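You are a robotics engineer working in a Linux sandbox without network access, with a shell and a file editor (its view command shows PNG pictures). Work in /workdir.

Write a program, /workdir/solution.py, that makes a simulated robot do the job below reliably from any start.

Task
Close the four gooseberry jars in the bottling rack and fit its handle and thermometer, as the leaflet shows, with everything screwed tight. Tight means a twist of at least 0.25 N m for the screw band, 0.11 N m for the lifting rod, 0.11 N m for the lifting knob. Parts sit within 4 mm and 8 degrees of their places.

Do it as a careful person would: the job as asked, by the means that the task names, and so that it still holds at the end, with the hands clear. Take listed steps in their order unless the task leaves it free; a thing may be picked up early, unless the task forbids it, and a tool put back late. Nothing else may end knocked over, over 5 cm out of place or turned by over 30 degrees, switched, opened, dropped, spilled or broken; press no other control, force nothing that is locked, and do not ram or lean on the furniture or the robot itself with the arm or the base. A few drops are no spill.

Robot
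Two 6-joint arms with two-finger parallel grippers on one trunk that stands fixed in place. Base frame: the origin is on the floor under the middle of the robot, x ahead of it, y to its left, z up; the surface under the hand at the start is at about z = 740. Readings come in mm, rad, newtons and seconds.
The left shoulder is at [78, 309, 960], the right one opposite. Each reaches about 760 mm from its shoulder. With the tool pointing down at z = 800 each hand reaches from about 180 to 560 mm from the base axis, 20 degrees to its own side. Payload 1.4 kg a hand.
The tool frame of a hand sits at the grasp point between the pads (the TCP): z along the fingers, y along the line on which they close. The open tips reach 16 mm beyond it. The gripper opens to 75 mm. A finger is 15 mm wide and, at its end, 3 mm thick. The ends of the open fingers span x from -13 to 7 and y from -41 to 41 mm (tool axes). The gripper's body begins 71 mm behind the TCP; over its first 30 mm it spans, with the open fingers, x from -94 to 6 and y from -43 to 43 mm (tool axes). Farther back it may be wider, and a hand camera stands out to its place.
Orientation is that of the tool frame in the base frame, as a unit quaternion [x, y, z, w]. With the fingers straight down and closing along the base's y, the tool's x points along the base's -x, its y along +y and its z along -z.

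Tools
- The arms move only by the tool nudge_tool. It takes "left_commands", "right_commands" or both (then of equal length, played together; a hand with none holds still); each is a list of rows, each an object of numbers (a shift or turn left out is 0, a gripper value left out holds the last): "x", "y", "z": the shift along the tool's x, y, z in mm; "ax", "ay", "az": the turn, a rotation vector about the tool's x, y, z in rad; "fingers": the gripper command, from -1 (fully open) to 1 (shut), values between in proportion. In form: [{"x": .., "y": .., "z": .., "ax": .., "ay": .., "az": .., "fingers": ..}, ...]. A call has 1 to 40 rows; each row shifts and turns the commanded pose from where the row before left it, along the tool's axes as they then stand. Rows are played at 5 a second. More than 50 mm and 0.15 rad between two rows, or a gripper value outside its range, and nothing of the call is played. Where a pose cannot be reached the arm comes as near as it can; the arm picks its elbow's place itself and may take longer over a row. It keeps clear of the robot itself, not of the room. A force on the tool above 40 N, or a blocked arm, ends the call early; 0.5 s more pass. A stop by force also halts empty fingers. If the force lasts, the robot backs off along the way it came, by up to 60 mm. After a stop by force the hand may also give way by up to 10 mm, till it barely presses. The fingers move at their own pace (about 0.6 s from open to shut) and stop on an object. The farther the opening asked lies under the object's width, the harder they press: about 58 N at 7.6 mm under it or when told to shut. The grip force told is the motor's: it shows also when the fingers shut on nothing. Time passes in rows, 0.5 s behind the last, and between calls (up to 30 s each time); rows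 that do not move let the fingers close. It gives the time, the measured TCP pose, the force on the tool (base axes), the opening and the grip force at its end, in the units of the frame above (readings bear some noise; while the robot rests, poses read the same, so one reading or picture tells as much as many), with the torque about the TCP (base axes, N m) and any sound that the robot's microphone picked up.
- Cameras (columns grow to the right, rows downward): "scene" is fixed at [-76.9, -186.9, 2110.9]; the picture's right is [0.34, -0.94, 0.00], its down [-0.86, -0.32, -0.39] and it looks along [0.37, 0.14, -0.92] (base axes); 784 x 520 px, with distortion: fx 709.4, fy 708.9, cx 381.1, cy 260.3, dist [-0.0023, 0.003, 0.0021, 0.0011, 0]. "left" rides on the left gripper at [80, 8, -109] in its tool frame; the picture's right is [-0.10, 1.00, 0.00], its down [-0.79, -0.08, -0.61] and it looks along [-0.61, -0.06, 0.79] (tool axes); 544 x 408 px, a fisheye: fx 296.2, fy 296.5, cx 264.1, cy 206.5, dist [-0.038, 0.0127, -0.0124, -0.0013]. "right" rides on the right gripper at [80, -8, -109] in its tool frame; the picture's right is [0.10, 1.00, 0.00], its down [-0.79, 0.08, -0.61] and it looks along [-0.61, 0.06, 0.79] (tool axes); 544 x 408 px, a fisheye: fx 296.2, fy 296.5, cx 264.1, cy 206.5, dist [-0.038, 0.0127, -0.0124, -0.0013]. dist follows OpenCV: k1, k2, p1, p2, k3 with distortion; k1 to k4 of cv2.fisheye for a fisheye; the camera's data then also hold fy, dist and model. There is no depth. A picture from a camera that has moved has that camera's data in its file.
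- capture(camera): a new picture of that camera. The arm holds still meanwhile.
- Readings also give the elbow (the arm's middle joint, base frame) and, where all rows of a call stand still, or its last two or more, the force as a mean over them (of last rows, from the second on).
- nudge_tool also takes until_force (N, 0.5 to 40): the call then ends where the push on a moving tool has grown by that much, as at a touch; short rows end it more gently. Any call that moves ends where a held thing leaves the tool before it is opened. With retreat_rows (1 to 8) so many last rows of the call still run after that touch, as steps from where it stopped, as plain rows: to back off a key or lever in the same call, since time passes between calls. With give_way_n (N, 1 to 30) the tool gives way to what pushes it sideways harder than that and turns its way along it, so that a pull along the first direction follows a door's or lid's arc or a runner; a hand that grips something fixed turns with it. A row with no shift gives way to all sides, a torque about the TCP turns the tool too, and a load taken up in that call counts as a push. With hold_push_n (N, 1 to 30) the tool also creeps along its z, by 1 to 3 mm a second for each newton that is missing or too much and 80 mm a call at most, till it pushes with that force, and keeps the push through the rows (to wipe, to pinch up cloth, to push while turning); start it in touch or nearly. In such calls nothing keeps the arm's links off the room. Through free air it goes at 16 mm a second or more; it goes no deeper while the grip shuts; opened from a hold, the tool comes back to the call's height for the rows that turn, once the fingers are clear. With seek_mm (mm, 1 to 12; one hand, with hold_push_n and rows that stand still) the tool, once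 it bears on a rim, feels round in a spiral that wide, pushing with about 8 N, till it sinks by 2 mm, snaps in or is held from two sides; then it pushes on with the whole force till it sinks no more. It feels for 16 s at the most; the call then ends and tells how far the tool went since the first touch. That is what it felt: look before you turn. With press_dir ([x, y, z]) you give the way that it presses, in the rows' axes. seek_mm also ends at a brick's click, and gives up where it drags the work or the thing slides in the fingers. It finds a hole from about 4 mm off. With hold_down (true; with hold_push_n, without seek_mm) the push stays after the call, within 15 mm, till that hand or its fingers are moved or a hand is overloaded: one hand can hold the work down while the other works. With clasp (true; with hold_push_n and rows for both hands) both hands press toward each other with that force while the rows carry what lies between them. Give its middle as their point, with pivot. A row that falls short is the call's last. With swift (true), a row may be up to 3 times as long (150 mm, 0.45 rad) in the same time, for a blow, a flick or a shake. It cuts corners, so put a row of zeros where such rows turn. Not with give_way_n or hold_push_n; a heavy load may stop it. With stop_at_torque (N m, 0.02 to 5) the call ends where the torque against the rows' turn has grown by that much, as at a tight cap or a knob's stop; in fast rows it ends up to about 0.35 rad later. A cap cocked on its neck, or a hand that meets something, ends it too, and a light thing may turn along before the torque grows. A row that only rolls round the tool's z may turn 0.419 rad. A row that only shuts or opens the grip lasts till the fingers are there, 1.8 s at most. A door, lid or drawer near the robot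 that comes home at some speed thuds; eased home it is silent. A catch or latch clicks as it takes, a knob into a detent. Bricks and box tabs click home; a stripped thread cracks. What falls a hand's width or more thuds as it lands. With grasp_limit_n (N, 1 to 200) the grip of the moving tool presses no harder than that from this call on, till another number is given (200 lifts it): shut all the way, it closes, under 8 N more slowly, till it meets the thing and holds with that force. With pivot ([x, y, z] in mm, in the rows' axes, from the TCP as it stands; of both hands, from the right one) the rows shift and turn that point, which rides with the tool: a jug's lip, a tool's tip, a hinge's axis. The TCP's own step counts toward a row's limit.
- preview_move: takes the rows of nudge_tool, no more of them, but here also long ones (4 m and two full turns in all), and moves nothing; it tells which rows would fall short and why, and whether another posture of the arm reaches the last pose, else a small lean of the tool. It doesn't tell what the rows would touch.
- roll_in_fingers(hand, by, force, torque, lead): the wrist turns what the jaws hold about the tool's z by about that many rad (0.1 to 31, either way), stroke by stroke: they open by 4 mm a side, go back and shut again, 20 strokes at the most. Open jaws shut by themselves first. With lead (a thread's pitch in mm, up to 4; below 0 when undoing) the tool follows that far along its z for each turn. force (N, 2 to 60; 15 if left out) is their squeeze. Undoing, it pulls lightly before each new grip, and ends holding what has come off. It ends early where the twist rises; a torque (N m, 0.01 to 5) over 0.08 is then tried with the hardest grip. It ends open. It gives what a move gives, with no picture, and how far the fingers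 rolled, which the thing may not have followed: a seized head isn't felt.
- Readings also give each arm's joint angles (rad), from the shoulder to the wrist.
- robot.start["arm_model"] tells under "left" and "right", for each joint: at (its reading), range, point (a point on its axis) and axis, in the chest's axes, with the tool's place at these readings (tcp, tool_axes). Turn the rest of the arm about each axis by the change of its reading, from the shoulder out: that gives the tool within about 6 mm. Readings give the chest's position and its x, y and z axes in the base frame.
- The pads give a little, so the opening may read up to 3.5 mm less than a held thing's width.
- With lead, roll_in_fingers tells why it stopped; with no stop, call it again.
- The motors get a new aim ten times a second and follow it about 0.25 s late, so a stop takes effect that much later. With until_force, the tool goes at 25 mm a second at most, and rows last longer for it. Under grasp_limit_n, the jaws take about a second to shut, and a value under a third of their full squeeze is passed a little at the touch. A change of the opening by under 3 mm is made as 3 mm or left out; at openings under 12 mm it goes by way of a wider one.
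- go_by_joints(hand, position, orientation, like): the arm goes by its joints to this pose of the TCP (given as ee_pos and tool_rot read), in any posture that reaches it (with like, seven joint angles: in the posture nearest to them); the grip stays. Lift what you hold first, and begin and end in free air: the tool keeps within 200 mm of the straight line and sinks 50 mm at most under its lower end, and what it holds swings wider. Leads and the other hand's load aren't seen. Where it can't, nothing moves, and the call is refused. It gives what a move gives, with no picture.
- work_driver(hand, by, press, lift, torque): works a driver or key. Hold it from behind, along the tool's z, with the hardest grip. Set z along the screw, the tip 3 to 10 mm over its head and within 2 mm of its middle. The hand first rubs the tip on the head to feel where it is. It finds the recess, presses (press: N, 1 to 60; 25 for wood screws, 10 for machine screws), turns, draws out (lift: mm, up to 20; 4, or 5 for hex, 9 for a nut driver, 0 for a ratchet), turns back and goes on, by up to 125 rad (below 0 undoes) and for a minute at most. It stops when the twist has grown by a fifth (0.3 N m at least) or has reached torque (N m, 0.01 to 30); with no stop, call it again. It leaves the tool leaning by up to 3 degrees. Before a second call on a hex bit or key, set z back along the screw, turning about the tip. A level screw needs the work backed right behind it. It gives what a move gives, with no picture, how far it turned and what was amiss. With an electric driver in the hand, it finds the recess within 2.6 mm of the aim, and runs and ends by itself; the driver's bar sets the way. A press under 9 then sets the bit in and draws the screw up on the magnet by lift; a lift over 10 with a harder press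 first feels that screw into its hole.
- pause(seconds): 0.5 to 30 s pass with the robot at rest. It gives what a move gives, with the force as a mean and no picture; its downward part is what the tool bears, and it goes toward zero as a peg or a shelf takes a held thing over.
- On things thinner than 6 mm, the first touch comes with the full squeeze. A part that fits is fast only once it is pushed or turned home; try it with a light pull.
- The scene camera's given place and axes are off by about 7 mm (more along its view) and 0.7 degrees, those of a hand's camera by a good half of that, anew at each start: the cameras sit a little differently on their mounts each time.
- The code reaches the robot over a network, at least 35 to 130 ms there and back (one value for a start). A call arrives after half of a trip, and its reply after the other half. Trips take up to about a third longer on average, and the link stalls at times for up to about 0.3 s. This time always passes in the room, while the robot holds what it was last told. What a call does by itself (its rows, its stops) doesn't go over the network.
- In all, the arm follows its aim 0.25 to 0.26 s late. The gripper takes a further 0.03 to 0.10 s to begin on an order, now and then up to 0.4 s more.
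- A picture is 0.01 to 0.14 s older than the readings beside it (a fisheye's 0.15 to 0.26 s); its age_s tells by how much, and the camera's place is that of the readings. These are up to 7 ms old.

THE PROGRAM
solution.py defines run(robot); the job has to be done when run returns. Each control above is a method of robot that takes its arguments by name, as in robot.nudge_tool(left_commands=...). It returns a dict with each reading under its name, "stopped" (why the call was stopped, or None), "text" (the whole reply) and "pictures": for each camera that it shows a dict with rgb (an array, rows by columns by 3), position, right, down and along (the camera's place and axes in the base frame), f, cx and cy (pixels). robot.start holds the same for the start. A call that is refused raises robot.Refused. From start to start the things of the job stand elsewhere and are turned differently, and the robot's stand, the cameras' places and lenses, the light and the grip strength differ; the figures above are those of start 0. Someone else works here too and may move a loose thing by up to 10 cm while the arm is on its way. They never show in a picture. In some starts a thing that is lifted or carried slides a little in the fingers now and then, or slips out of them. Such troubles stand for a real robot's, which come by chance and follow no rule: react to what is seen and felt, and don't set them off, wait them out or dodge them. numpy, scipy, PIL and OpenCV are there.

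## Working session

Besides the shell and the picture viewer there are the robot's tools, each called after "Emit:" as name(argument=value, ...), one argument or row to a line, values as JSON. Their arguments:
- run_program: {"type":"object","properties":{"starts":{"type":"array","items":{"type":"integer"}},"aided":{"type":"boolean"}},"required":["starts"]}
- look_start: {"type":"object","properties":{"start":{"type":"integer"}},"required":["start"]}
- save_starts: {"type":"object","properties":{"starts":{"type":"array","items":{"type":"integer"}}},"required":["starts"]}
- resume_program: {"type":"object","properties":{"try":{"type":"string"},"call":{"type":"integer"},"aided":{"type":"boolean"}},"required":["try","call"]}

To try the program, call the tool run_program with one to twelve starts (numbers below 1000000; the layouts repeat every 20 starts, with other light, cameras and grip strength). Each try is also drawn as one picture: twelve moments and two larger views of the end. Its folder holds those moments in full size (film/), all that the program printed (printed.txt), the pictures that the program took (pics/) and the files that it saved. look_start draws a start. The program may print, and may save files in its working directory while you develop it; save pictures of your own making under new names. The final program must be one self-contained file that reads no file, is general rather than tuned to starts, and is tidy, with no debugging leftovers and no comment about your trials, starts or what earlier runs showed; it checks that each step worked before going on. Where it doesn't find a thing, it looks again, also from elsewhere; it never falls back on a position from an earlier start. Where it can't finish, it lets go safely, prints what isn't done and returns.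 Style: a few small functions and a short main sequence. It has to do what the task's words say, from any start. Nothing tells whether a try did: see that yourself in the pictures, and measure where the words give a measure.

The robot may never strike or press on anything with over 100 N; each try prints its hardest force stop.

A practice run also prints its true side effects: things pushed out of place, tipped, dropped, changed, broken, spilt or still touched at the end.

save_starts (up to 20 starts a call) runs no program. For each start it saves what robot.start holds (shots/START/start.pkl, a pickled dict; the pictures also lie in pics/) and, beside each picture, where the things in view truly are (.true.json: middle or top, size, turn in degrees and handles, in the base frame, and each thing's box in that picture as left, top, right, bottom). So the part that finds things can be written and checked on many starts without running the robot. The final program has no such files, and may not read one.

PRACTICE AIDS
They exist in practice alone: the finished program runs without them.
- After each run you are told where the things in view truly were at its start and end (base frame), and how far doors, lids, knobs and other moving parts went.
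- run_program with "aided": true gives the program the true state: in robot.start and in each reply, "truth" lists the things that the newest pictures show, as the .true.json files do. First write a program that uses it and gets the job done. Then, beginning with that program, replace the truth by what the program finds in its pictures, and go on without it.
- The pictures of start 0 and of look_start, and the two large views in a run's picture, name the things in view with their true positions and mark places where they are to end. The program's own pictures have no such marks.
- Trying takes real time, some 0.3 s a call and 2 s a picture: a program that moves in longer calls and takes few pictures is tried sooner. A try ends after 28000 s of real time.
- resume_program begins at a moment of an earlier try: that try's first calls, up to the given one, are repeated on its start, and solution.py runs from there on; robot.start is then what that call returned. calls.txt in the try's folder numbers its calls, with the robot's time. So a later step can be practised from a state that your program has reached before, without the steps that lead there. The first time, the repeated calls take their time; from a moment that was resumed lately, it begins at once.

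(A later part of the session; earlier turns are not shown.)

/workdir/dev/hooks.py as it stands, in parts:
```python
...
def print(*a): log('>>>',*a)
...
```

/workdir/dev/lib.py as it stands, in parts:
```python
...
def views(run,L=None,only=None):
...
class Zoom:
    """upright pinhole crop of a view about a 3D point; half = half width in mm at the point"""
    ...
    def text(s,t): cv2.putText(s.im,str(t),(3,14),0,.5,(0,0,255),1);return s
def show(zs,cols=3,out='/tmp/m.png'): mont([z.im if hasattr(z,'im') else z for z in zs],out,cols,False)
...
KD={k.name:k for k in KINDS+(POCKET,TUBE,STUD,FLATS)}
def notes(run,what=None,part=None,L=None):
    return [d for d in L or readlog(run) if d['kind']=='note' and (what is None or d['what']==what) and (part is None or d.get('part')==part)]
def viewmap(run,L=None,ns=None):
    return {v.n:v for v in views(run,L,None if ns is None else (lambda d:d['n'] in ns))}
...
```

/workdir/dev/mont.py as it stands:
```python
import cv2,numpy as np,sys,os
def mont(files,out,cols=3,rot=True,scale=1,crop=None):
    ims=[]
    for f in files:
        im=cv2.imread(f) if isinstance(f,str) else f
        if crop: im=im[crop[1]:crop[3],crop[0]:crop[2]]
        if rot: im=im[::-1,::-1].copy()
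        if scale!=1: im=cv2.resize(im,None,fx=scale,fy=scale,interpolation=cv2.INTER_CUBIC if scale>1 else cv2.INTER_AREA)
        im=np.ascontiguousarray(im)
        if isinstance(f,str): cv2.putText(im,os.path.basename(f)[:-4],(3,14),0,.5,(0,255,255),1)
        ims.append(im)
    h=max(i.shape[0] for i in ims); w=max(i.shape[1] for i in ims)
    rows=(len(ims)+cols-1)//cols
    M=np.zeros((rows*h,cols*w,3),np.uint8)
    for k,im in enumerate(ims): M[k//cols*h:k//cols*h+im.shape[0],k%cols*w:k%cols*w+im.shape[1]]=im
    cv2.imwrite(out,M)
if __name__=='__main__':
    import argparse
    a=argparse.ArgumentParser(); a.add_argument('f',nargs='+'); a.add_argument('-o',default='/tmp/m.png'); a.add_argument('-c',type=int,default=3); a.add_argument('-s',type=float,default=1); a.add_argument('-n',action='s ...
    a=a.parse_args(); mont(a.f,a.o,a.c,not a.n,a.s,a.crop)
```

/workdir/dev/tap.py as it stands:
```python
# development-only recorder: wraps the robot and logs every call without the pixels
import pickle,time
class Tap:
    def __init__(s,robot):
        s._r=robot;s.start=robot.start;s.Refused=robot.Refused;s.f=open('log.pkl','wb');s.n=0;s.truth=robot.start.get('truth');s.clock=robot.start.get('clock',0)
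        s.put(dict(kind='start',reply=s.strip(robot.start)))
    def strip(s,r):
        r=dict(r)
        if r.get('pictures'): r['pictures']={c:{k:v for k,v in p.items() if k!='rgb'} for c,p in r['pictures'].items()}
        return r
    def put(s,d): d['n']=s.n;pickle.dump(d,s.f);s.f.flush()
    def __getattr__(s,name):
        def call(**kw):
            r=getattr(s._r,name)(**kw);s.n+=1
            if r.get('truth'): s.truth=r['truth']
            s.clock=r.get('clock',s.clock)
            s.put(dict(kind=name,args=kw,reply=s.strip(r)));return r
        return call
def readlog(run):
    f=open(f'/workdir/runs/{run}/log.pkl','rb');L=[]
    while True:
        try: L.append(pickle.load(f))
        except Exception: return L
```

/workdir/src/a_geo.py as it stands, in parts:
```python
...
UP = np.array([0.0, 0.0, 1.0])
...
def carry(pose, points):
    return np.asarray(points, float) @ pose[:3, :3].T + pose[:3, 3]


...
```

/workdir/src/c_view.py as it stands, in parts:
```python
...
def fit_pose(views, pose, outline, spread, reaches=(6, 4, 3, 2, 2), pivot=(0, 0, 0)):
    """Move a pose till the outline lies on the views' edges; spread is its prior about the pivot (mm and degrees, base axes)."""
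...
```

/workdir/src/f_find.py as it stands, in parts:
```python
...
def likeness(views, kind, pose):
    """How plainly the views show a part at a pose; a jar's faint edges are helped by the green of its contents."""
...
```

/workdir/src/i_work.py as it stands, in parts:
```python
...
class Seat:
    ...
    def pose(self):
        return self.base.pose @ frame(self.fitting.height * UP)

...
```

Emit:
run_program(
  starts=[0,15,2],
  aided=true,
)

```text
start 0: the program ran to its end; ended at 291 s after 160 calls; force stops 0; side effects: none; picture: runs/053_start0/film.png
truly, at the start (base frame, mm): bottling rack middle [437.0, -76.0, 765.0], turned -94.0 degrees; gooseberry jar middle [324.0, -470.0, 776.0], turned 68.0 degrees; rubber ring middle [285.0, 85.0, 764.0], turned -90.0 degrees; glass lid middle [255.0, 27.0, 752.0], turned 80.0 degrees; gooseberry jar middle [611.0, -277.0, 776.0], turned 149.0 degrees; rubber ring middle [360.0, 85.0, 764.0], turned -90.0 degrees; glass lid middle [360.0, 160.0, 761.0], turned -90.0 degrees; gooseberry jar middle [527.0, -476.0, 776.0], turned 65.0 degrees; rubber ring middle [435.0, 85.0, 764.0], turned -90.0 degrees; glass lid middle [435.0, 160.0, 761.0], turned -90.0 degrees; gooseberry jar middle [249.0, -190.0, 776.0], turned -98.0 degrees; rubber ring middle [510.0, 85.0, 764.0], turned -90.0 degrees; glass lid middle [380.0, 293.0, 752.0], turned -110.0 degrees; bottling thermometer middle [510.0, 235.0, 821.0], turned -90.0 degrees; screw band middle [257.0, -346.0, 760.0], turned -45.0 degrees; screw band middle [360.0, -383.0, 760.0], turned -90.0 degrees
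truly, at the end (base frame, mm): bottling rack middle [437.0, -76.0, 765.0], turned -94.0 degrees; gooseberry jar middle [324.0, -470.0, 776.0], turned 68.0 degrees; rubber ring middle [288.0, 85.0, 764.0], turned -89.0 degrees; glass lid middle [256.0, 28.0, 752.0], turned 74.0 degrees; gooseberry jar middle [611.0, -277.0, 776.0], turned 149.0 degrees; rubber ring middle [366.0, 95.0, 763.0], turned -108.0 degrees; gooseberry jar middle [527.0, -476.0, 776.0], turned 65.0 degrees; rubber ring middle [403.0, 128.0, 752.0], turned -90.0 degrees; glass lid middle [437.0, 163.0, 761.0], turned -89.0 degrees; gooseberry jar middle [249.0, -190.0, 776.0], turned -98.0 degrees; rubber ring middle [556.0, 130.0, 752.0], turned -87.0 degrees; glass lid middle [380.0, 295.0, 752.0], turned -108.0 degrees; bottling thermometer middle [512.0, 239.0, 821.0], turned -89.0 degrees; screw band middle [257.0, -346.0, 760.0], turned -45.0 degrees; screw band middle [360.0, -383.0, 760.0], turned -90.0 degrees; screw band middle [440.0, -383.0, 760.0], turned -90.0 degrees
solution.py:1956: RuntimeWarning: invalid value encountered in multiply
  def plan(): return cheapest(Leg(arm,hold,None,c,0*c) for arm in s.arms for c in [strains(s,arm,hold,frame(ring.pose[:3,3]),ring,25)])

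start 15: the program ran to its end; ended at 313 s after 188 calls; force stops 0; side effects: none; picture: runs/053_start15/film.png
truly, at the start (base frame, mm): bottling rack middle [519.0, 62.0, 765.0], turned -101.0 degrees; gooseberry jar middle [451.0, -124.0, 786.0], turned -41.0 degrees; rubber ring middle [384.0, 254.0, 764.0], turned -87.0 degrees; glass lid middle [394.0, 378.0, 761.0], turned -4.0 degrees; gooseberry jar middle [558.0, -155.0, 786.0], turned 107.0 degrees; rubber ring middle [459.0, 258.0, 764.0], turned -87.0 degrees; glass lid middle [455.0, 333.0, 761.0], turned -87.0 degrees; gooseberry jar middle [646.0, -73.0, 783.0], turned 177.0 degrees; rubber ring middle [534.0, 262.0, 764.0], turned -87.0 degrees; glass lid middle [530.0, 337.0, 761.0], turned -87.0 degrees; gooseberry jar middle [549.0, -314.0, 776.0], turned 133.0 degrees; rubber ring middle [609.0, 265.0, 764.0], turned -87.0 degrees; glass lid middle [662.0, 363.0, 752.0], turned -76.0 degrees; bottling thermometer middle [602.0, 415.0, 821.0], turned -87.0 degrees; screw band middle [360.0, -308.0, 756.0], turned 165.0 degrees; screw band middle [463.0, -239.0, 760.0], turned -86.0 degrees
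truly, at the end (base frame, mm): bottling rack middle [519.0, 62.0, 765.0], turned -101.0 degrees; gooseberry jar middle [451.0, -124.0, 786.0], turned -41.0 degrees; gooseberry jar middle [558.0, -155.0, 786.0], turned 107.0 degrees; rubber ring middle [430.0, 300.0, 752.0], turned -84.0 degrees; glass lid middle [458.0, 335.0, 761.0], turned -87.0 degrees; gooseberry jar middle [646.0, -73.0, 783.0], turned 177.0 degrees; rubber ring middle [546.0, 267.0, 763.0], turned -84.0 degrees; glass lid middle [533.0, 339.0, 761.0], turned -87.0 degrees; gooseberry jar middle [549.0, -314.0, 776.0], turned 133.0 degrees; rubber ring middle [612.0, 367.0, 752.0], turned -160.0 degrees; glass lid middle [665.0, 365.0, 752.0], turned -78.0 degrees; bottling thermometer middle [603.0, 418.0, 821.0], turned -87.0 degrees; screw band middle [360.0, -308.0, 756.0], turned 165.0 degrees; screw band middle [463.0, -239.0, 760.0], turned -86.0 degrees; screw band middle [543.0, -234.0, 760.0], turned -86.0 degrees; screw band middle [623.0, -228.0, 760.0], turned -86.0 degrees
solution.py:1956: RuntimeWarning: invalid value encountered in multiply
  def plan(): return cheapest(Leg(arm,hold,None,c,0*c) for arm in s.arms for c in [strains(s,arm,hold,frame(ring.pose[:3,3]),ring,25)])

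start 2: the program ran to its end; ended at 339 s after 190 calls; force stops 0; side effects: none; picture: runs/053_start2/film.png
truly, at the start (base frame, mm): bottling rack middle [492.0, -180.0, 765.0], turned -99.0 degrees; gooseberry jar middle [388.0, -350.0, 786.0], turned -111.0 degrees; rubber ring middle [385.0, -15.0, 764.0], turned -90.0 degrees; glass lid middle [512.0, 145.0, 761.0], turned 94.0 degrees; gooseberry jar middle [370.0, -576.0, 776.0], turned -171.0 degrees; rubber ring middle [460.0, -15.0, 764.0], turned -90.0 degrees; glass lid middle [460.0, 60.0, 761.0], turned -90.0 degrees; gooseberry jar middle [594.0, -266.0, 766.0], turned -89.0 degrees; rubber ring middle [535.0, -15.0, 764.0], turned -90.0 degrees; glass lid middle [535.0, 60.0, 761.0], turned -90.0 degrees; gooseberry jar middle [569.0, -549.0, 776.0], turned 118.0 degrees; rubber ring middle [610.0, -15.0, 764.0], turned -90.0 degrees; glass lid middle [532.0, 222.0, 751.0], turned 162.0 degrees; bottling thermometer middle [610.0, 135.0, 821.0], turned -90.0 degrees; screw band middle [385.0, -480.0, 760.0], turned -87.0 degrees; screw band middle [465.0, -476.0, 760.0], turned -87.0 degrees
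truly, at the end (base frame, mm): bottling rack middle [492.0, -180.0, 765.0], turned -99.0 degrees; gooseberry jar middle [388.0, -350.0, 786.0], turned -111.0 degrees; rubber ring middle [378.0, -14.0, 764.0], turned -90.0 degrees; glass lid middle [507.0, 145.0, 761.0], turned 93.0 degrees; gooseberry jar middle [370.0, -576.0, 776.0], turned -171.0 degrees; rubber ring middle [423.0, 31.0, 752.0], turned -97.0 degrees; glass lid middle [454.0, 61.0, 761.0], turned -91.0 degrees; gooseberry jar middle [594.0, -266.0, 766.0], turned -89.0 degrees; rubber ring middle [535.0, -12.0, 763.0], turned -95.0 degrees; glass lid middle [529.0, 60.0, 761.0], turned -91.0 degrees; gooseberry jar middle [569.0, -549.0, 776.0], turned 118.0 degrees; rubber ring middle [593.0, -14.0, 763.0], turned -93.0 degrees; glass lid middle [532.0, 222.0, 751.0], turned 162.0 degrees; bottling thermometer middle [605.0, 133.0, 821.0], turned -91.0 degrees; screw band middle [385.0, -480.0, 760.0], turned -87.0 degrees; screw band middle [465.0, -476.0, 760.0], turned -87.0 degrees
solution.py:1956: RuntimeWarning: invalid value encountered in multiply
  def plan(): return cheapest(Leg(arm,hold,None,c,0*c) for arm in s.arms for c in [strains(s,arm,hold,frame(ring.pose[:3,3]),ring,25)])
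```

```bash
cd /workdir; for f in runs/053_start*/trace.txt; do grep -E "EXP|!" $f | cut -c16-170 | sed "s|^|$(echo $f | cut -c15-16) |"; done | tr -s ' '
```

```text
0/ 45 16 5 19.5 8 l cost nan way 45 at 0.3 -1.0 -> 0.4 1.5 tilt 0 | w 5.7 3 t 4 | w 5.7 z 13.0 t 4
0/ put 3.0 [ 3.5 3.5 -0.1] 0
0/ 45 16 5 18.5 9 l cost nan way 45 at -0.6 0.1 -> -0.3 4.0 tilt 0 | w 5.2 3 t 6 | w 4.3 z 7.0 t 23
0/ left stopped in row 4 (left hand): the held thing left the tool; the commanded pose is now the measured one [] [] [317.1 94.4 794.7]
0/ put -1.0 [ 43.5 -25.5 10.3] 32
0/ 35 19 5 19 7 l cost nan way 37 at 0.2 1.5 -> 0.3 3.2 tilt 1 | w 11.0 2 t 2 | w 5.7 z 4.0 t 12
0/ put 0.9 [ 5.5 4.5 -1.6] 0
0/ T the left hand cannot reach [290. 38. 785.]
0/ T the left hand cannot reach [290. 38. 785.]
15 45 16 5 18.5 9 l cost nan way 53 at -0.6 -0.8 -> 0.2 5.3 tilt 5 | w 2.9 7 t 38 | w 3.1 z 13.0 t 39
15 left stopped in row 2 (left hand): the held thing left the tool; the commanded pose is now the measured one [] [] [406.1 277.6 766.9]
15 put -0.7 [5.5 2.5 1.8] 0
15 35 19 5 19 7 l cost nan way 52 at -0.5 -0.5 -> -0.2 2.3 tilt 1 | w 5.6 4 t 6 | w 5.8 z 16.0 t 7
15 put -0.5 [3.5 5.5 1.8] 0
15 52 15 5 19 10 l cost nan way 7 at 0.1 -1.3 -> 0.6 6.8 tilt 5 | w 0.0 9 t 33 | w 0.0 z -1.0 t 33
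15 T the left hand cannot reach [544. 224. 782.]
15 left stopped in row 3 (left hand): the held thing left the tool; the commanded pose is now the measured one [] [] [593.6 248.1 786.8]
15 45 16 5 19.5 8 l cost nan way 52 at 0.2 -1.0 -> 0.7 2.0 tilt 0 | w 5.8 3 t 4 | w 0.0 z -1.0 t 33
15 45 16 5 19.5 8 l cost nan way 53 at 0.1 -0.9 -> 0.6 2.3 tilt 33 | w 0.0 1 t 33 | w 0.0 z 0.0 t 33
2/ 35 19 5 19 7 l cost nan way 30 at -1.8 -2.1 -> -1.1 -1.0 tilt 73 | w 16.1 15 t 10 | w 5.9 z -11.0 t 9
2/ put -2.8 [ 17.5 20.5 -15.6] 0
2/ 52 15 5 19 10 l cost nan way -53 at 1.5 0.3 -> 3.2 10.3 tilt 0 | w 0.0 1 t 0 | w 0.0 z 0.0 t 0
2/ 52 15 5 19 10 l cost nan way -53 at 1.0 0.8 -> 2.8 11.0 tilt 0 | w 0.0 0 t 0 | w 0.0 z 0.0 t 0
2/ left stopped in row 3 (left hand): the held thing left the tool; the commanded pose is now the measured one [] [] [515.2 -19.6 795. ]
2/ 45 16 5 19.5 8 l cost nan way 22 at -0.6 0.4 -> -0.1 3.7 tilt 0 | w 4.8 4 t 13 | w 0.0 z -1.0 t 33
2/ T the left hand cannot reach [544. -51. 779.]
2/ 45 16 5 18.5 9 l cost nan way 8 at 3.8 7.1 -> 2.6 8.0 tilt 0 | w 0.0 0 t 0 | w 0.0 z 0.0 t 0
2/ T the left hand cannot reach [604. -59. 779.]
```

```bash
cd /workdir; cat > /tmp/a.py <<'E'
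from lib import *
zs=[]
for s,k in ((0,0),(0,1),(15,0),(15,2)):
    V=views(f'053_start{s}',only=lambda d:d['tag']=='run')
    groups=[];last=-9
    i=[0,5,10,14,18][k] if s==15 else 5*k
    for v in V[i:i+4]: zs.append(Zoom(v,carry(V[i].tool,[0,0,18]),32,330,.7).text(f'{s} {v.n} w{v.width}'))
show(zs,4)
E
dev/py /tmp/a.py
```

```text
(no output)
```

View /tmp/m.png

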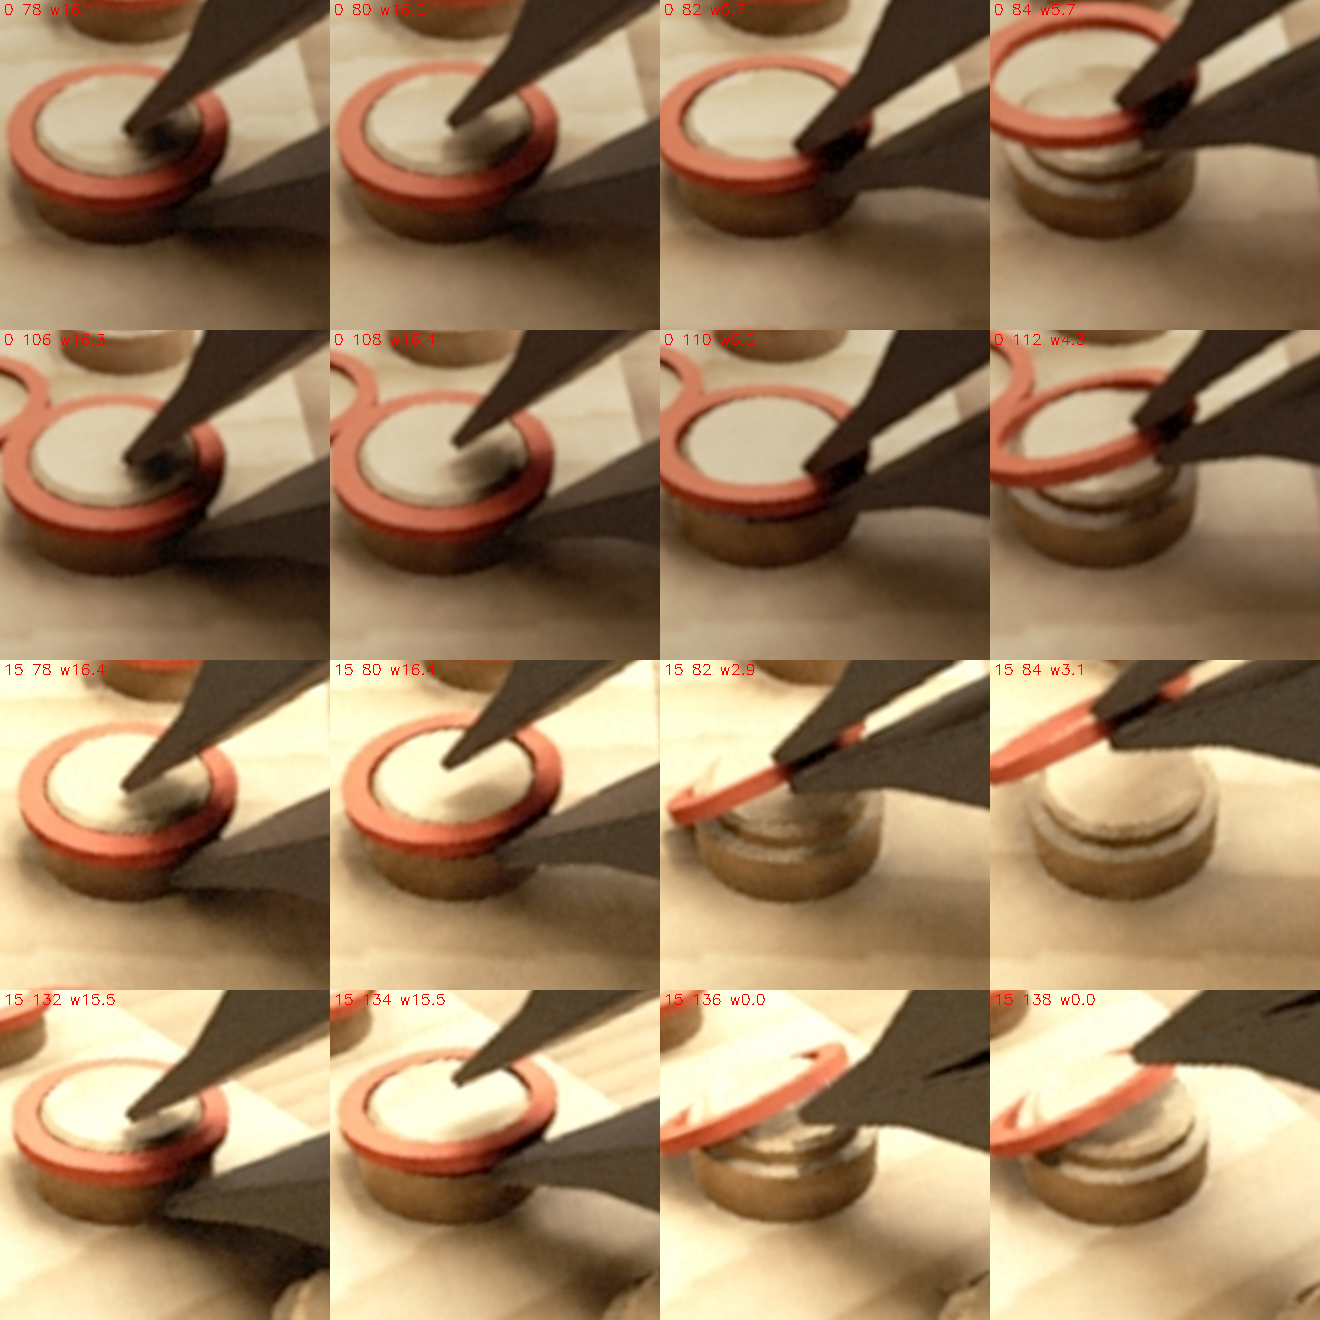

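```bash
cd /workdir; cat > /tmp/a.py <<'E'
from lib import *
import collections
R=collections.defaultdict(list)
for run in [f'049_start{s}' for s in (0,3,7,12,9)]+[f'053_start{s}' for s in (0,2,15)]:
    L=readlog(run);N=[d for d in notes(run,'refine',L=L) if d['by']=='reach_for'];VM=viewmap(run,L,{d['views'][-1] for d in N})
    for d in N:
        v=VM[d['views'][-1]];k=KD[d['part']]
        f=fit_pose([v],d['pose'],k.outline,[3,3,3,.01,.01,.01],(6,4,3,2,2),k.middle*UP)
        R[run[:3]+d['part']].append(np.r_[(f.pose[:3,3]-d['pose'][:3,3])@v.tool[:3,:3],f.share,d['score'],likeness([v],k,f.pose)])
for k,a in R.items():
    a=np.array(a);print(k,len(a),'median',np.median(a,0),'mad',1.5*np.median(abs(a-np.median(a,0)),0)[:3],'max',abs(a).max(0)[:3],'min',a.min(0)[3:])
print(np.array(R['053ring']))
E
dev/py /tmp/a.py
```

```text
049jar 22 median [-0.04  0.   -0.36  0.46  0.19  0.21] mad [0.33 0.33 1.01] max [2.15 2.14 2.57] min [0.2  0.08 0.1 ]
049ring 51 median [ 0.2  -0.02 -0.44  0.84  0.33  0.37] mad [0.53 0.42 0.87] max [2.06 2.28 3.86] min [ 0.08 -0.04 -0.03]
049lid 17 median [-0.16 -0.07  0.6   0.69  0.23  0.24] mad [0.76 0.36 1.39] max [2.1  2.31 4.81] min [0.57 0.09 0.17]
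049band 19 median [-0.1   0.03  0.07  0.79  0.39  0.42] mad [0.48 0.3  0.94] max [1.64 1.52 2.72] min [0.63 0.29 0.28]
049thermometer 4 median [ 0.48 -0.1   0.27  0.6   0.17  0.2 ] mad [0.89 0.21 0.67] max [1.57 0.36 0.94] min [0.32 0.09 0.1 ]
049rod 4 median [0.16 0.02 0.52 0.68 0.18 0.2 ] mad [0.26 0.75 0.29] max [0.67 0.96 0.82] min [0.66 0.17 0.19]
049knob 6 median [ 0.3   0.17 -1.73  0.64  0.3   0.4 ] mad [0.75 0.89 1.45] max [1.67 1.86 3.  ] min [ 0.15 -0.04 -0.03]
053ring 16 median [-0.26 -0.34  0.08  0.82  0.25  0.29] mad [0.63 0.86 1.  ] max [1.41 1.72 4.08] min [0. 0. 0.]
[[ 0.54 -0.67  0.16  0.88  0.32  0.34]
 [ 0.86  0.19 -1.06  0.87  0.27  0.28]
 [-0.15  0.02 -0.31  0.85  0.35  0.32]
 [ 0.    0.    0.    0.    0.    0.  ]
 [ 0.    0.    0.    0.    0.    0.  ]
 [-0.37 -1.59 -0.66  0.92  0.25  0.29]
 [ 0.23  0.39  3.58  0.94  0.25  0.28]
 [ 0.73  0.85  4.08  0.81  0.18  0.29]
 [-0.84 -0.96 -0.35  0.83  0.31  0.32]
 [-1.41 -1.34  0.42  0.95  0.27  0.29]
 [-1.26 -1.55  1.32  0.68  0.25  0.31]
 [-0.84 -1.72  0.42  0.8   0.2   0.35]
 [ 0.09  0.01  1.03  0.79  0.31  0.31]
 [-0.56 -0.74 -0.52  0.3   0.06  0.06]
 [-0.54 -0.74  1.26  0.88  0.3   0.33]
 [-0.5   1.23 -1.13  0.17  0.1   0.09]]
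```

```bash
cd /workdir && wc -l src/* && cat build.py
```

```text
   95 src/a_geo.py
  257 src/b_arm.py
   69 src/c_hand.py
  164 src/c_view.py
  193 src/d_rack.py
   92 src/e_parts.py
  220 src/f_find.py
  154 src/g_plan.py
  189 src/h_look.py
  266 src/i_work.py
   80 src/j_job.py
 1779 total
"""build.py [dev]: concatenate src/*.py into solution.py (dev: with the tracing hooks)."""
import glob,sys
text=''.join(open(f).read() for f in sorted(glob.glob('/workdir/src/[a-y]_*.py')))
if len(sys.argv)>1:
    text+='\n\n'+open('/workdir/dev/tap.py').read()+'\n'+open('/workdir/dev/hooks.py').read()
    for f in sys.argv[2:]: text+='\n'+open(f).read()
open('/workdir/solution.py','w').write(text);print(len(text.split('\n')),'lines')
```

```bash
cd /workdir && cat src/a_geo.py src/b_arm.py
```

```text
import copy
import functools
import itertools

import cv2
import numpy as np
from scipy.ndimage import maximum_filter
from scipy.optimize import least_squares
from scipy.spatial.transform import Rotation

TABLE = 740.0
BOARD = TABLE + 10
PUCK_TOP = BOARD + 12
UP = np.array([0.0, 0.0, 1.0])


class Trouble(Exception):
    """A step did not work."""


# ---------------------------------------------------------------- geometry

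def unit(v):
    return v / (np.linalg.norm(v, axis=-1, keepdims=True) + 1e-12)


def turn(vector):
    """Rotation matrix of a rotation vector."""
    return cv2.Rodrigues(np.asarray(vector, float))[0]


def turn_of(matrix):
    """Rotation vector of a rotation matrix."""
    return Rotation.from_matrix(matrix[:3, :3]).as_rotvec()


def frame(place=(0, 0, 0), axes=np.eye(3)):
    """One pose or many, from places and axes."""
    pose = np.zeros(np.broadcast_shapes(np.shape(place)[:-1], np.shape(axes)[:-2]) + (4, 4))
    pose[..., :3, :3], pose[..., :3, 3], pose[..., 3, 3] = axes, place, 1
    return pose


def spin(degrees):
    return turn([0, 0, np.radians(degrees)])


def carry(pose, points):
    return np.asarray(points, float) @ pose[:3, :3].T + pose[:3, 3]


def inverse(pose):
    return frame(-pose[:3, :3].T @ pose[:3, 3], pose[:3, :3].T)


def shifted(pose, by):
    return frame(pose[..., :3, 3] + by, pose[..., :3, :3])


def nudged(pose, step):
    """The pose shifted by step[:3] and turned about itself by step[3:], in base axes."""
    return frame(pose[:3, 3] + step[:3], turn(step[3:]) @ pose[:3, :3])


def gap(a, b):
    """The step that takes pose a to pose b."""
    return np.r_[b[:3, 3] - a[:3, 3], turn_of(b[:3, :3] @ a[:3, :3].T)]


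def squared(axes):
    u, _, vt = np.linalg.svd(np.asarray(axes, float))
    return u @ vt


def heading(pose):
    return np.degrees(np.arctan2(pose[1, 0], pose[0, 0]))


def lean(pose):
    return np.degrees(np.arccos(np.clip(pose[2, 2], -1, 1)))


def wrapped(degrees, period=360):
    return (degrees + period / 2) % period - period / 2


def pointing(yaw, pitch=0.0):
    """Tool axes: fingers down, tipped forward by pitch, the whole turned by yaw (degrees)."""
    return spin(yaw) @ turn([0, -np.radians(pitch), 0]) @ np.diag([-1.0, 1.0, -1.0])


def compass(count, offset=0.0):
    """Level unit vectors all round."""
    angles = np.radians(offset) + np.arange(count) * 2 * np.pi / count
    return np.c_[np.cos(angles), np.sin(angles), np.zeros(count)]


# ---------------------------------------------------------------- arms

JOINTS = [0, 1, 3, 4, 5, 6]
PLAY = np.radians([0.14, 0.02, 0.02, 0.02, 0.05, 0.02])
DRAG = np.array([1.5, 4, 2, 1.5, 1.5, 1.5]) * 1e-3
STILL = np.array([1.2, 1.5, 2.5, 4, 4, 4]) * 1e-3
ROW_KEYS = ("x", "y", "z", "ax", "ay", "az")
OPEN = 75.0

# A chain's errors: joint offsets, the camera's seat, the joints' give under weight, a shift of the whole.
ERROR_MEAN = np.r_[np.radians([0, -1.35, 0, 0, 0, 0]), np.zeros(6), np.radians([0.08, 0.09, 0.52, 0.62]), np.zeros(3)]
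ERROR_SPREAD = np.r_[np.radians([0.6, 0.6, 0.6, 3, 2, 2.7]), [0.3] * 3, np.radians([0.22] * 3),
                     np.radians([0.02, 0.03, 0.06, 0.08]), [6.0] * 3]
TIPS = np.array([3.0, 0, 10])


def turns(axis, angles):
    """Rotation matrices about one axis."""
    cross = np.cross(np.eye(3), axis)
    angles = np.asarray(angles)[..., None, None]
    return np.eye(3) + np.sin(angles) * cross + (1 - np.cos(angles)) * (cross @ cross)


def angle_about(axis, a, b):
    return np.arctan2(np.cross(a, b) @ axis, (a * b).sum(-1) - (a @ axis) * (b @ axis))


def apply(matrices, vectors):
    return (matrices @ vectors[..., None])[..., 0]


class Chain:
    """An arm's kinematics, as read and as they truly are."""

    def __init__(self, start, side):
        model, chest = start["arm_model"][side], np.array(start["chest position"])
        self.rest = np.array(model["at"])[JOINTS]
        self.low, self.high = np.array(model["range"])[JOINTS].T
        self.points = np.array(model["point"])[JOINTS] + chest
        self.axes = unit(np.array(model["axis"])[JOINTS])
        self.tool = frame(model["tcp"] + chest, squared(np.transpose(model["tool_axes"])))
        self.seat = self.mount = inverse(self.tool) @ camera_pose(start["pictures"][side])
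        self.wrist = self.points[4] + self.axes[4] * ((self.points[5] - self.points[4]) @ self.axes[4])
        self.errors = ERROR_MEAN.copy()

    def links(self, angles):
        """Tool poses, and each joint's place and axis, for one or many postures."""
        axes, origin = np.eye(3), np.zeros(3)
        places, lines = [], []
        for j, (point, axis) in enumerate(zip(self.points, self.axes)):
            place = origin + axes @ point
            axes = axes @ turns(axis, angles[..., j] - self.rest[j])
            origin = place - axes @ point
            places.append(origin + axes @ point)
            lines.append(axes @ axis)
        return frame(origin, axes) @ self.tool, np.stack(places, -2), np.stack(lines, -2)

    def solve(self, poses):
        """Joint angles for one or many tool poses, and how far they keep from their ends (below 0: out of reach)."""
        moved = poses @ inverse(self.tool)
        base, shoulder, elbow, hinge = self.points[:4]
        first, side, fifth, sixth = self.axes[[0, 1, 4, 5]]
        wrist = apply(moved[..., :3, :3], self.wrist) + moved[..., :3, 3]
        swing = angle_about(first, self.wrist - base, wrist - base)
        back = turns(first, -swing)
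        wrist, axes = apply(back, wrist - base) + base, back @ moved[..., :3, :3]
        sway = np.arcsin(np.clip((axes @ sixth) @ side, -1, 1)) - np.arcsin(sixth @ side)
        sway = sway * np.sign(np.cross(fifth, sixth) @ side)
        pitch = angle_about(side, turns(fifth, sway) @ sixth, axes @ sixth)
        roll = angle_about(sixth, fifth, (turns(fifth, -sway) @ turns(side, -pitch) @ axes) @ fifth)
        span = wrist - turns(side, pitch) @ (self.wrist - hinge) - shoulder
        upper, fore = elbow - shoulder, hinge - elbow
        cosine = ((span * span).sum(-1) - upper @ upper - fore @ fore) / (2 * np.sqrt((upper @ upper) * (fore @ fore)))
        bend = np.arccos(np.clip(cosine, -1, 1)) - angle_about(side, upper, fore)
        lift = angle_about(side, upper + turns(side, bend) @ fore, span)
        angles = self.rest + np.stack([swing, lift, bend, pitch - lift - bend, sway, roll], -1)
        angles = wrapped(angles - (self.low + self.high) / 2, 2 * np.pi) + (self.low + self.high) / 2
        room = np.minimum(angles - self.low, self.high - angles).min(-1)
        return angles, np.minimum(room, 5 * (0.985 - cosine))

    def twist(self, angles, errors):
        """How far the joints truly stand from their readings."""
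        tool, places, lines = self.links(angles)
        centres = np.concatenate([(places[..., 1:3, :] + places[..., 2:4, :]) / 2, places[..., 4:, :],
                                  (tool @ [-40, 0, -110, 1])[..., None, :3]], -2)
        weights = np.array([15, 14, 4.5, 4, 8]) * 1e-3
        twist = np.zeros(angles.shape) + errors[:6]
        for j in range(1, 5):
            lever = weights[j - 1:] @ (centres[..., j - 1:, :] - places[..., j:j + 1, :])
            twist[..., j] += errors[11 + j] * (np.cross(UP, lever) * lines[..., j, :]).sum(-1)
        return twist

    def shift(self, errors):
        """The readings are about right where the hand works, whatever the joints' offsets."""
        return errors[16:] + self.tool[:3, 3] - self.links(self.rest + self.twist(self.rest, errors))[0][:3, 3]

    def true_tool(self, angles, errors=None):
        errors = self.errors if errors is None else errors
        return shifted(self.links(angles + self.twist(angles, errors))[0], self.shift(errors))

    def true_mount(self, errors=None):
        return nudged(frame(TIPS), (self.errors if errors is None else errors)[6:12]) @ shifted(self.seat, -TIPS)

    def readings_for(self, poses):
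        """The joint readings at which the tool truly has these poses, and the room left to the joints' ends."""
        angles = self.solve(shifted(poses, -self.shift(self.errors)))[0]
        angles = angles - self.twist(angles, self.errors)
        reached = np.abs(self.true_tool(angles) - poses)[..., :3, 3].max(-1) < 1
        return angles, np.where(reached, self.solve(self.links(angles)[0])[1], -1)


def line(start, end, step=30.0, swing=6.0):
    """Poses along a straight move, at most step mm and swing degrees apart."""
    whole = gap(start, end)
    count = int(max(np.linalg.norm(whole[:3]) / step, np.degrees(np.linalg.norm(whole[3:])) / swing)) + 1
    return np.array([nudged(start, whole * (i + 1) / count) for i in range(count)])


def grip_command(width):
    return float(np.clip(1 - 2 * width / OPEN, -1, 1))


class Arm:
    """One arm, moved and read in true poses. Its aim leads the joints by their sag and their drag."""

    def __init__(self, robot, side):
        self.robot, self.side, self.chain = robot, side, Chain(robot.start, side)
        self.angles, self.slack, self.sag, self.way = self.chain.rest, np.zeros(6), np.zeros(6), np.zeros(6)
        self.outward, self.failed = np.sign(self.chain.points[0, 1]), []
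        self.load = self.hold = self.held = None
        self.note(robot.start)
        self.aim = self.read

    def note(self, reply):
        self.reply = reply
        self.width, self.force, self.torque, self.squeeze = (
            np.array(reply[f"{self.side}_{k}"]) for k in ("gripper_width", "contact_force", "ft_torque", "grasp_force"))
        self.note_pose(frame(reply[self.side + "_ee_pos"], Rotation.from_quat(reply[self.side + "_tool_rot"]).as_matrix()))

    def note_pose(self, read):
        self.read = read
        self.pass_by(self.chain.solve(read)[0])

    def pass_by(self, angles):
        """Follow the play in the gears as the motors go to new angles."""
        self.slack = np.clip(self.slack - (angles - self.angles), -PLAY, PLAY)
        self.angles = angles

    @property
    def pose(self):
        return self.chain.true_tool(self.angles + self.slack)

    @property
    def holding(self):
        return bool(self.load) and self.width > 2.5

    def check_grip(self):
        if abs(self.width - self.hold.width) > 3:
            raise Trouble(f"the {self.load.kind.name} has slipped")

    def send(self, rows, **options):
        """Play rows; where the robot has moved the aim itself, take the aim anew from the readings."""
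        self.note(self.robot.nudge_tool(**{self.side + "_commands": rows}, **options))
        halted = bool(self.reply["stopped"]) or "out of reach" in self.reply["text"]
        if halted or {"hold_push_n", "give_way_n"} & set(options):
            self.aim = self.read
        return not halted

    def rows_to(self, goals):
        rows = []
        for goal in goals:
            for pose in line(self.aim, goal, 49, 8.4):
                step = inverse(self.aim) @ pose
                rows.append(dict(zip(ROW_KEYS, np.r_[step[:3, 3], turn_of(step)].tolist())))
                self.aim = pose
        return rows

    def follow_angles(self, postures, width=None, rest=0, **options):
        """Go through postures, a row each; False if the robot stopped short."""
        aims = []
        for last, posture in zip([self.angles + self.slack, *postures], postures):
            self.way = np.where(np.abs(posture - last) > STILL, np.sign(posture - last), self.way)
            aims.append(posture + self.sag + self.way * (DRAG + PLAY))
        rows = self.rows_to(self.chain.links(np.array(aims))[0]) + [{"x": 0.0} for _ in range(rest)]
        if width is not None:
            rows[0]["fingers"] = grip_command(width)
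        for angles in postures[:-1] if np.abs(postures[-1] - self.angles).max() > 0.1 else ():
            self.pass_by(angles)
        return all(self.send(rows[i:i + 40], **options) for i in range(0, len(rows), 40))

    def postures(self, poses):
        angles, room = self.chain.readings_for(np.asarray(poses))
        if room.min() < -0.02:
            raise Trouble(f"the {self.side} hand cannot reach {np.round(poses[-1][:3, 3])}")
        return angles

    def follow(self, poses, **options):
        return self.follow_angles(self.postures(poses), **options)

    def glide(self, pose, step=30.0, **options):
        """Move in a straight line."""
        return self.follow(line(self.pose, pose, step), **options)

    def swing_path(self, start, end):
        """Postures from one to another, easing in and out."""
        poses = self.chain.links(np.linspace(start, end, 5))[0]
        steps = np.array([gap(a, b) for a, b in zip(poses, poses[1:])])
        count = int(max(np.linalg.norm(steps[:, :3], axis=1).sum() / 36, np.linalg.norm(steps[:, 3:], axis=1).sum() / 0.115)) + 2
        pace = np.minimum(np.minimum(np.arange(count) + 0.6, count - 0.4 - np.arange(count)), 1.5)
        return start + np.cumsum(pace)[:, None] / pace.sum() * (end - start)

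    def swing(self, pose, **options):
        """Move by the joints."""
        return self.follow_angles(self.swing_path(self.angles, self.postures([pose])[0]), **options)

    def trim(self):
        """In free air: learn the sag from how far the joints trail their aim."""
        trail = self.chain.solve(self.aim)[0] - self.angles - self.slack - self.way * (DRAG + PLAY)
        self.sag = np.clip((self.sag + trail) / 2, -0.03, 0.03)

    def settle(self, pose, within=0.7, tries=5):
        """Correct the aim till the hand rests at a pose in free air; small errors of the wrist are left to the big joints."""
        for _ in range(tries):
            miss = gap(self.pose, pose)
            if np.linalg.norm(miss[:3]) < within and np.linalg.norm(miss[3:]) < 0.015:
                break
            self.trim()
            now = self.angles + self.slack
            tool, places, lines = self.chain.links(now)
            sweep = np.cross(lines, tool[:3, 3] - places).T
            move = self.postures([pose])[0] - now
            spared = np.where(np.abs(move[3:]) < 0.006, move[3:], 0)
            self.follow_angles([now + move + np.r_[np.linalg.solve(sweep[:, :3], sweep[:, 3:] @ spared), -spared]], rest=1)

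    def lower(self, poses):
        """Go through poses in free air and correct the aim at each: joints that are on the move follow best."""
        for pose in poses:
            self.trim()
            self.glide(pose, step=7, rest=1)
        self.trim()

    def shape(self, width=OPEN):
        """Points over the hand and what it holds."""
        return np.vstack([hand_shape(self.width), carry(self.held, self.load.kind.hull)]) if self.load else hand_shape(width)

    def grip(self, width, **options):
        """Set the fingers and wait for them."""
        self.send([{"fingers": grip_command(width)}, {"x": 0.0}], **options)

    def look(self):
        picture = self.robot.capture(camera=self.side)["pictures"][self.side]
        self.note_pose(camera_pose(picture) @ inverse(self.chain.mount))
        view = View(picture, self.chain, self.angles + self.slack)
        hide_hand(view, self.width)
        return view
```

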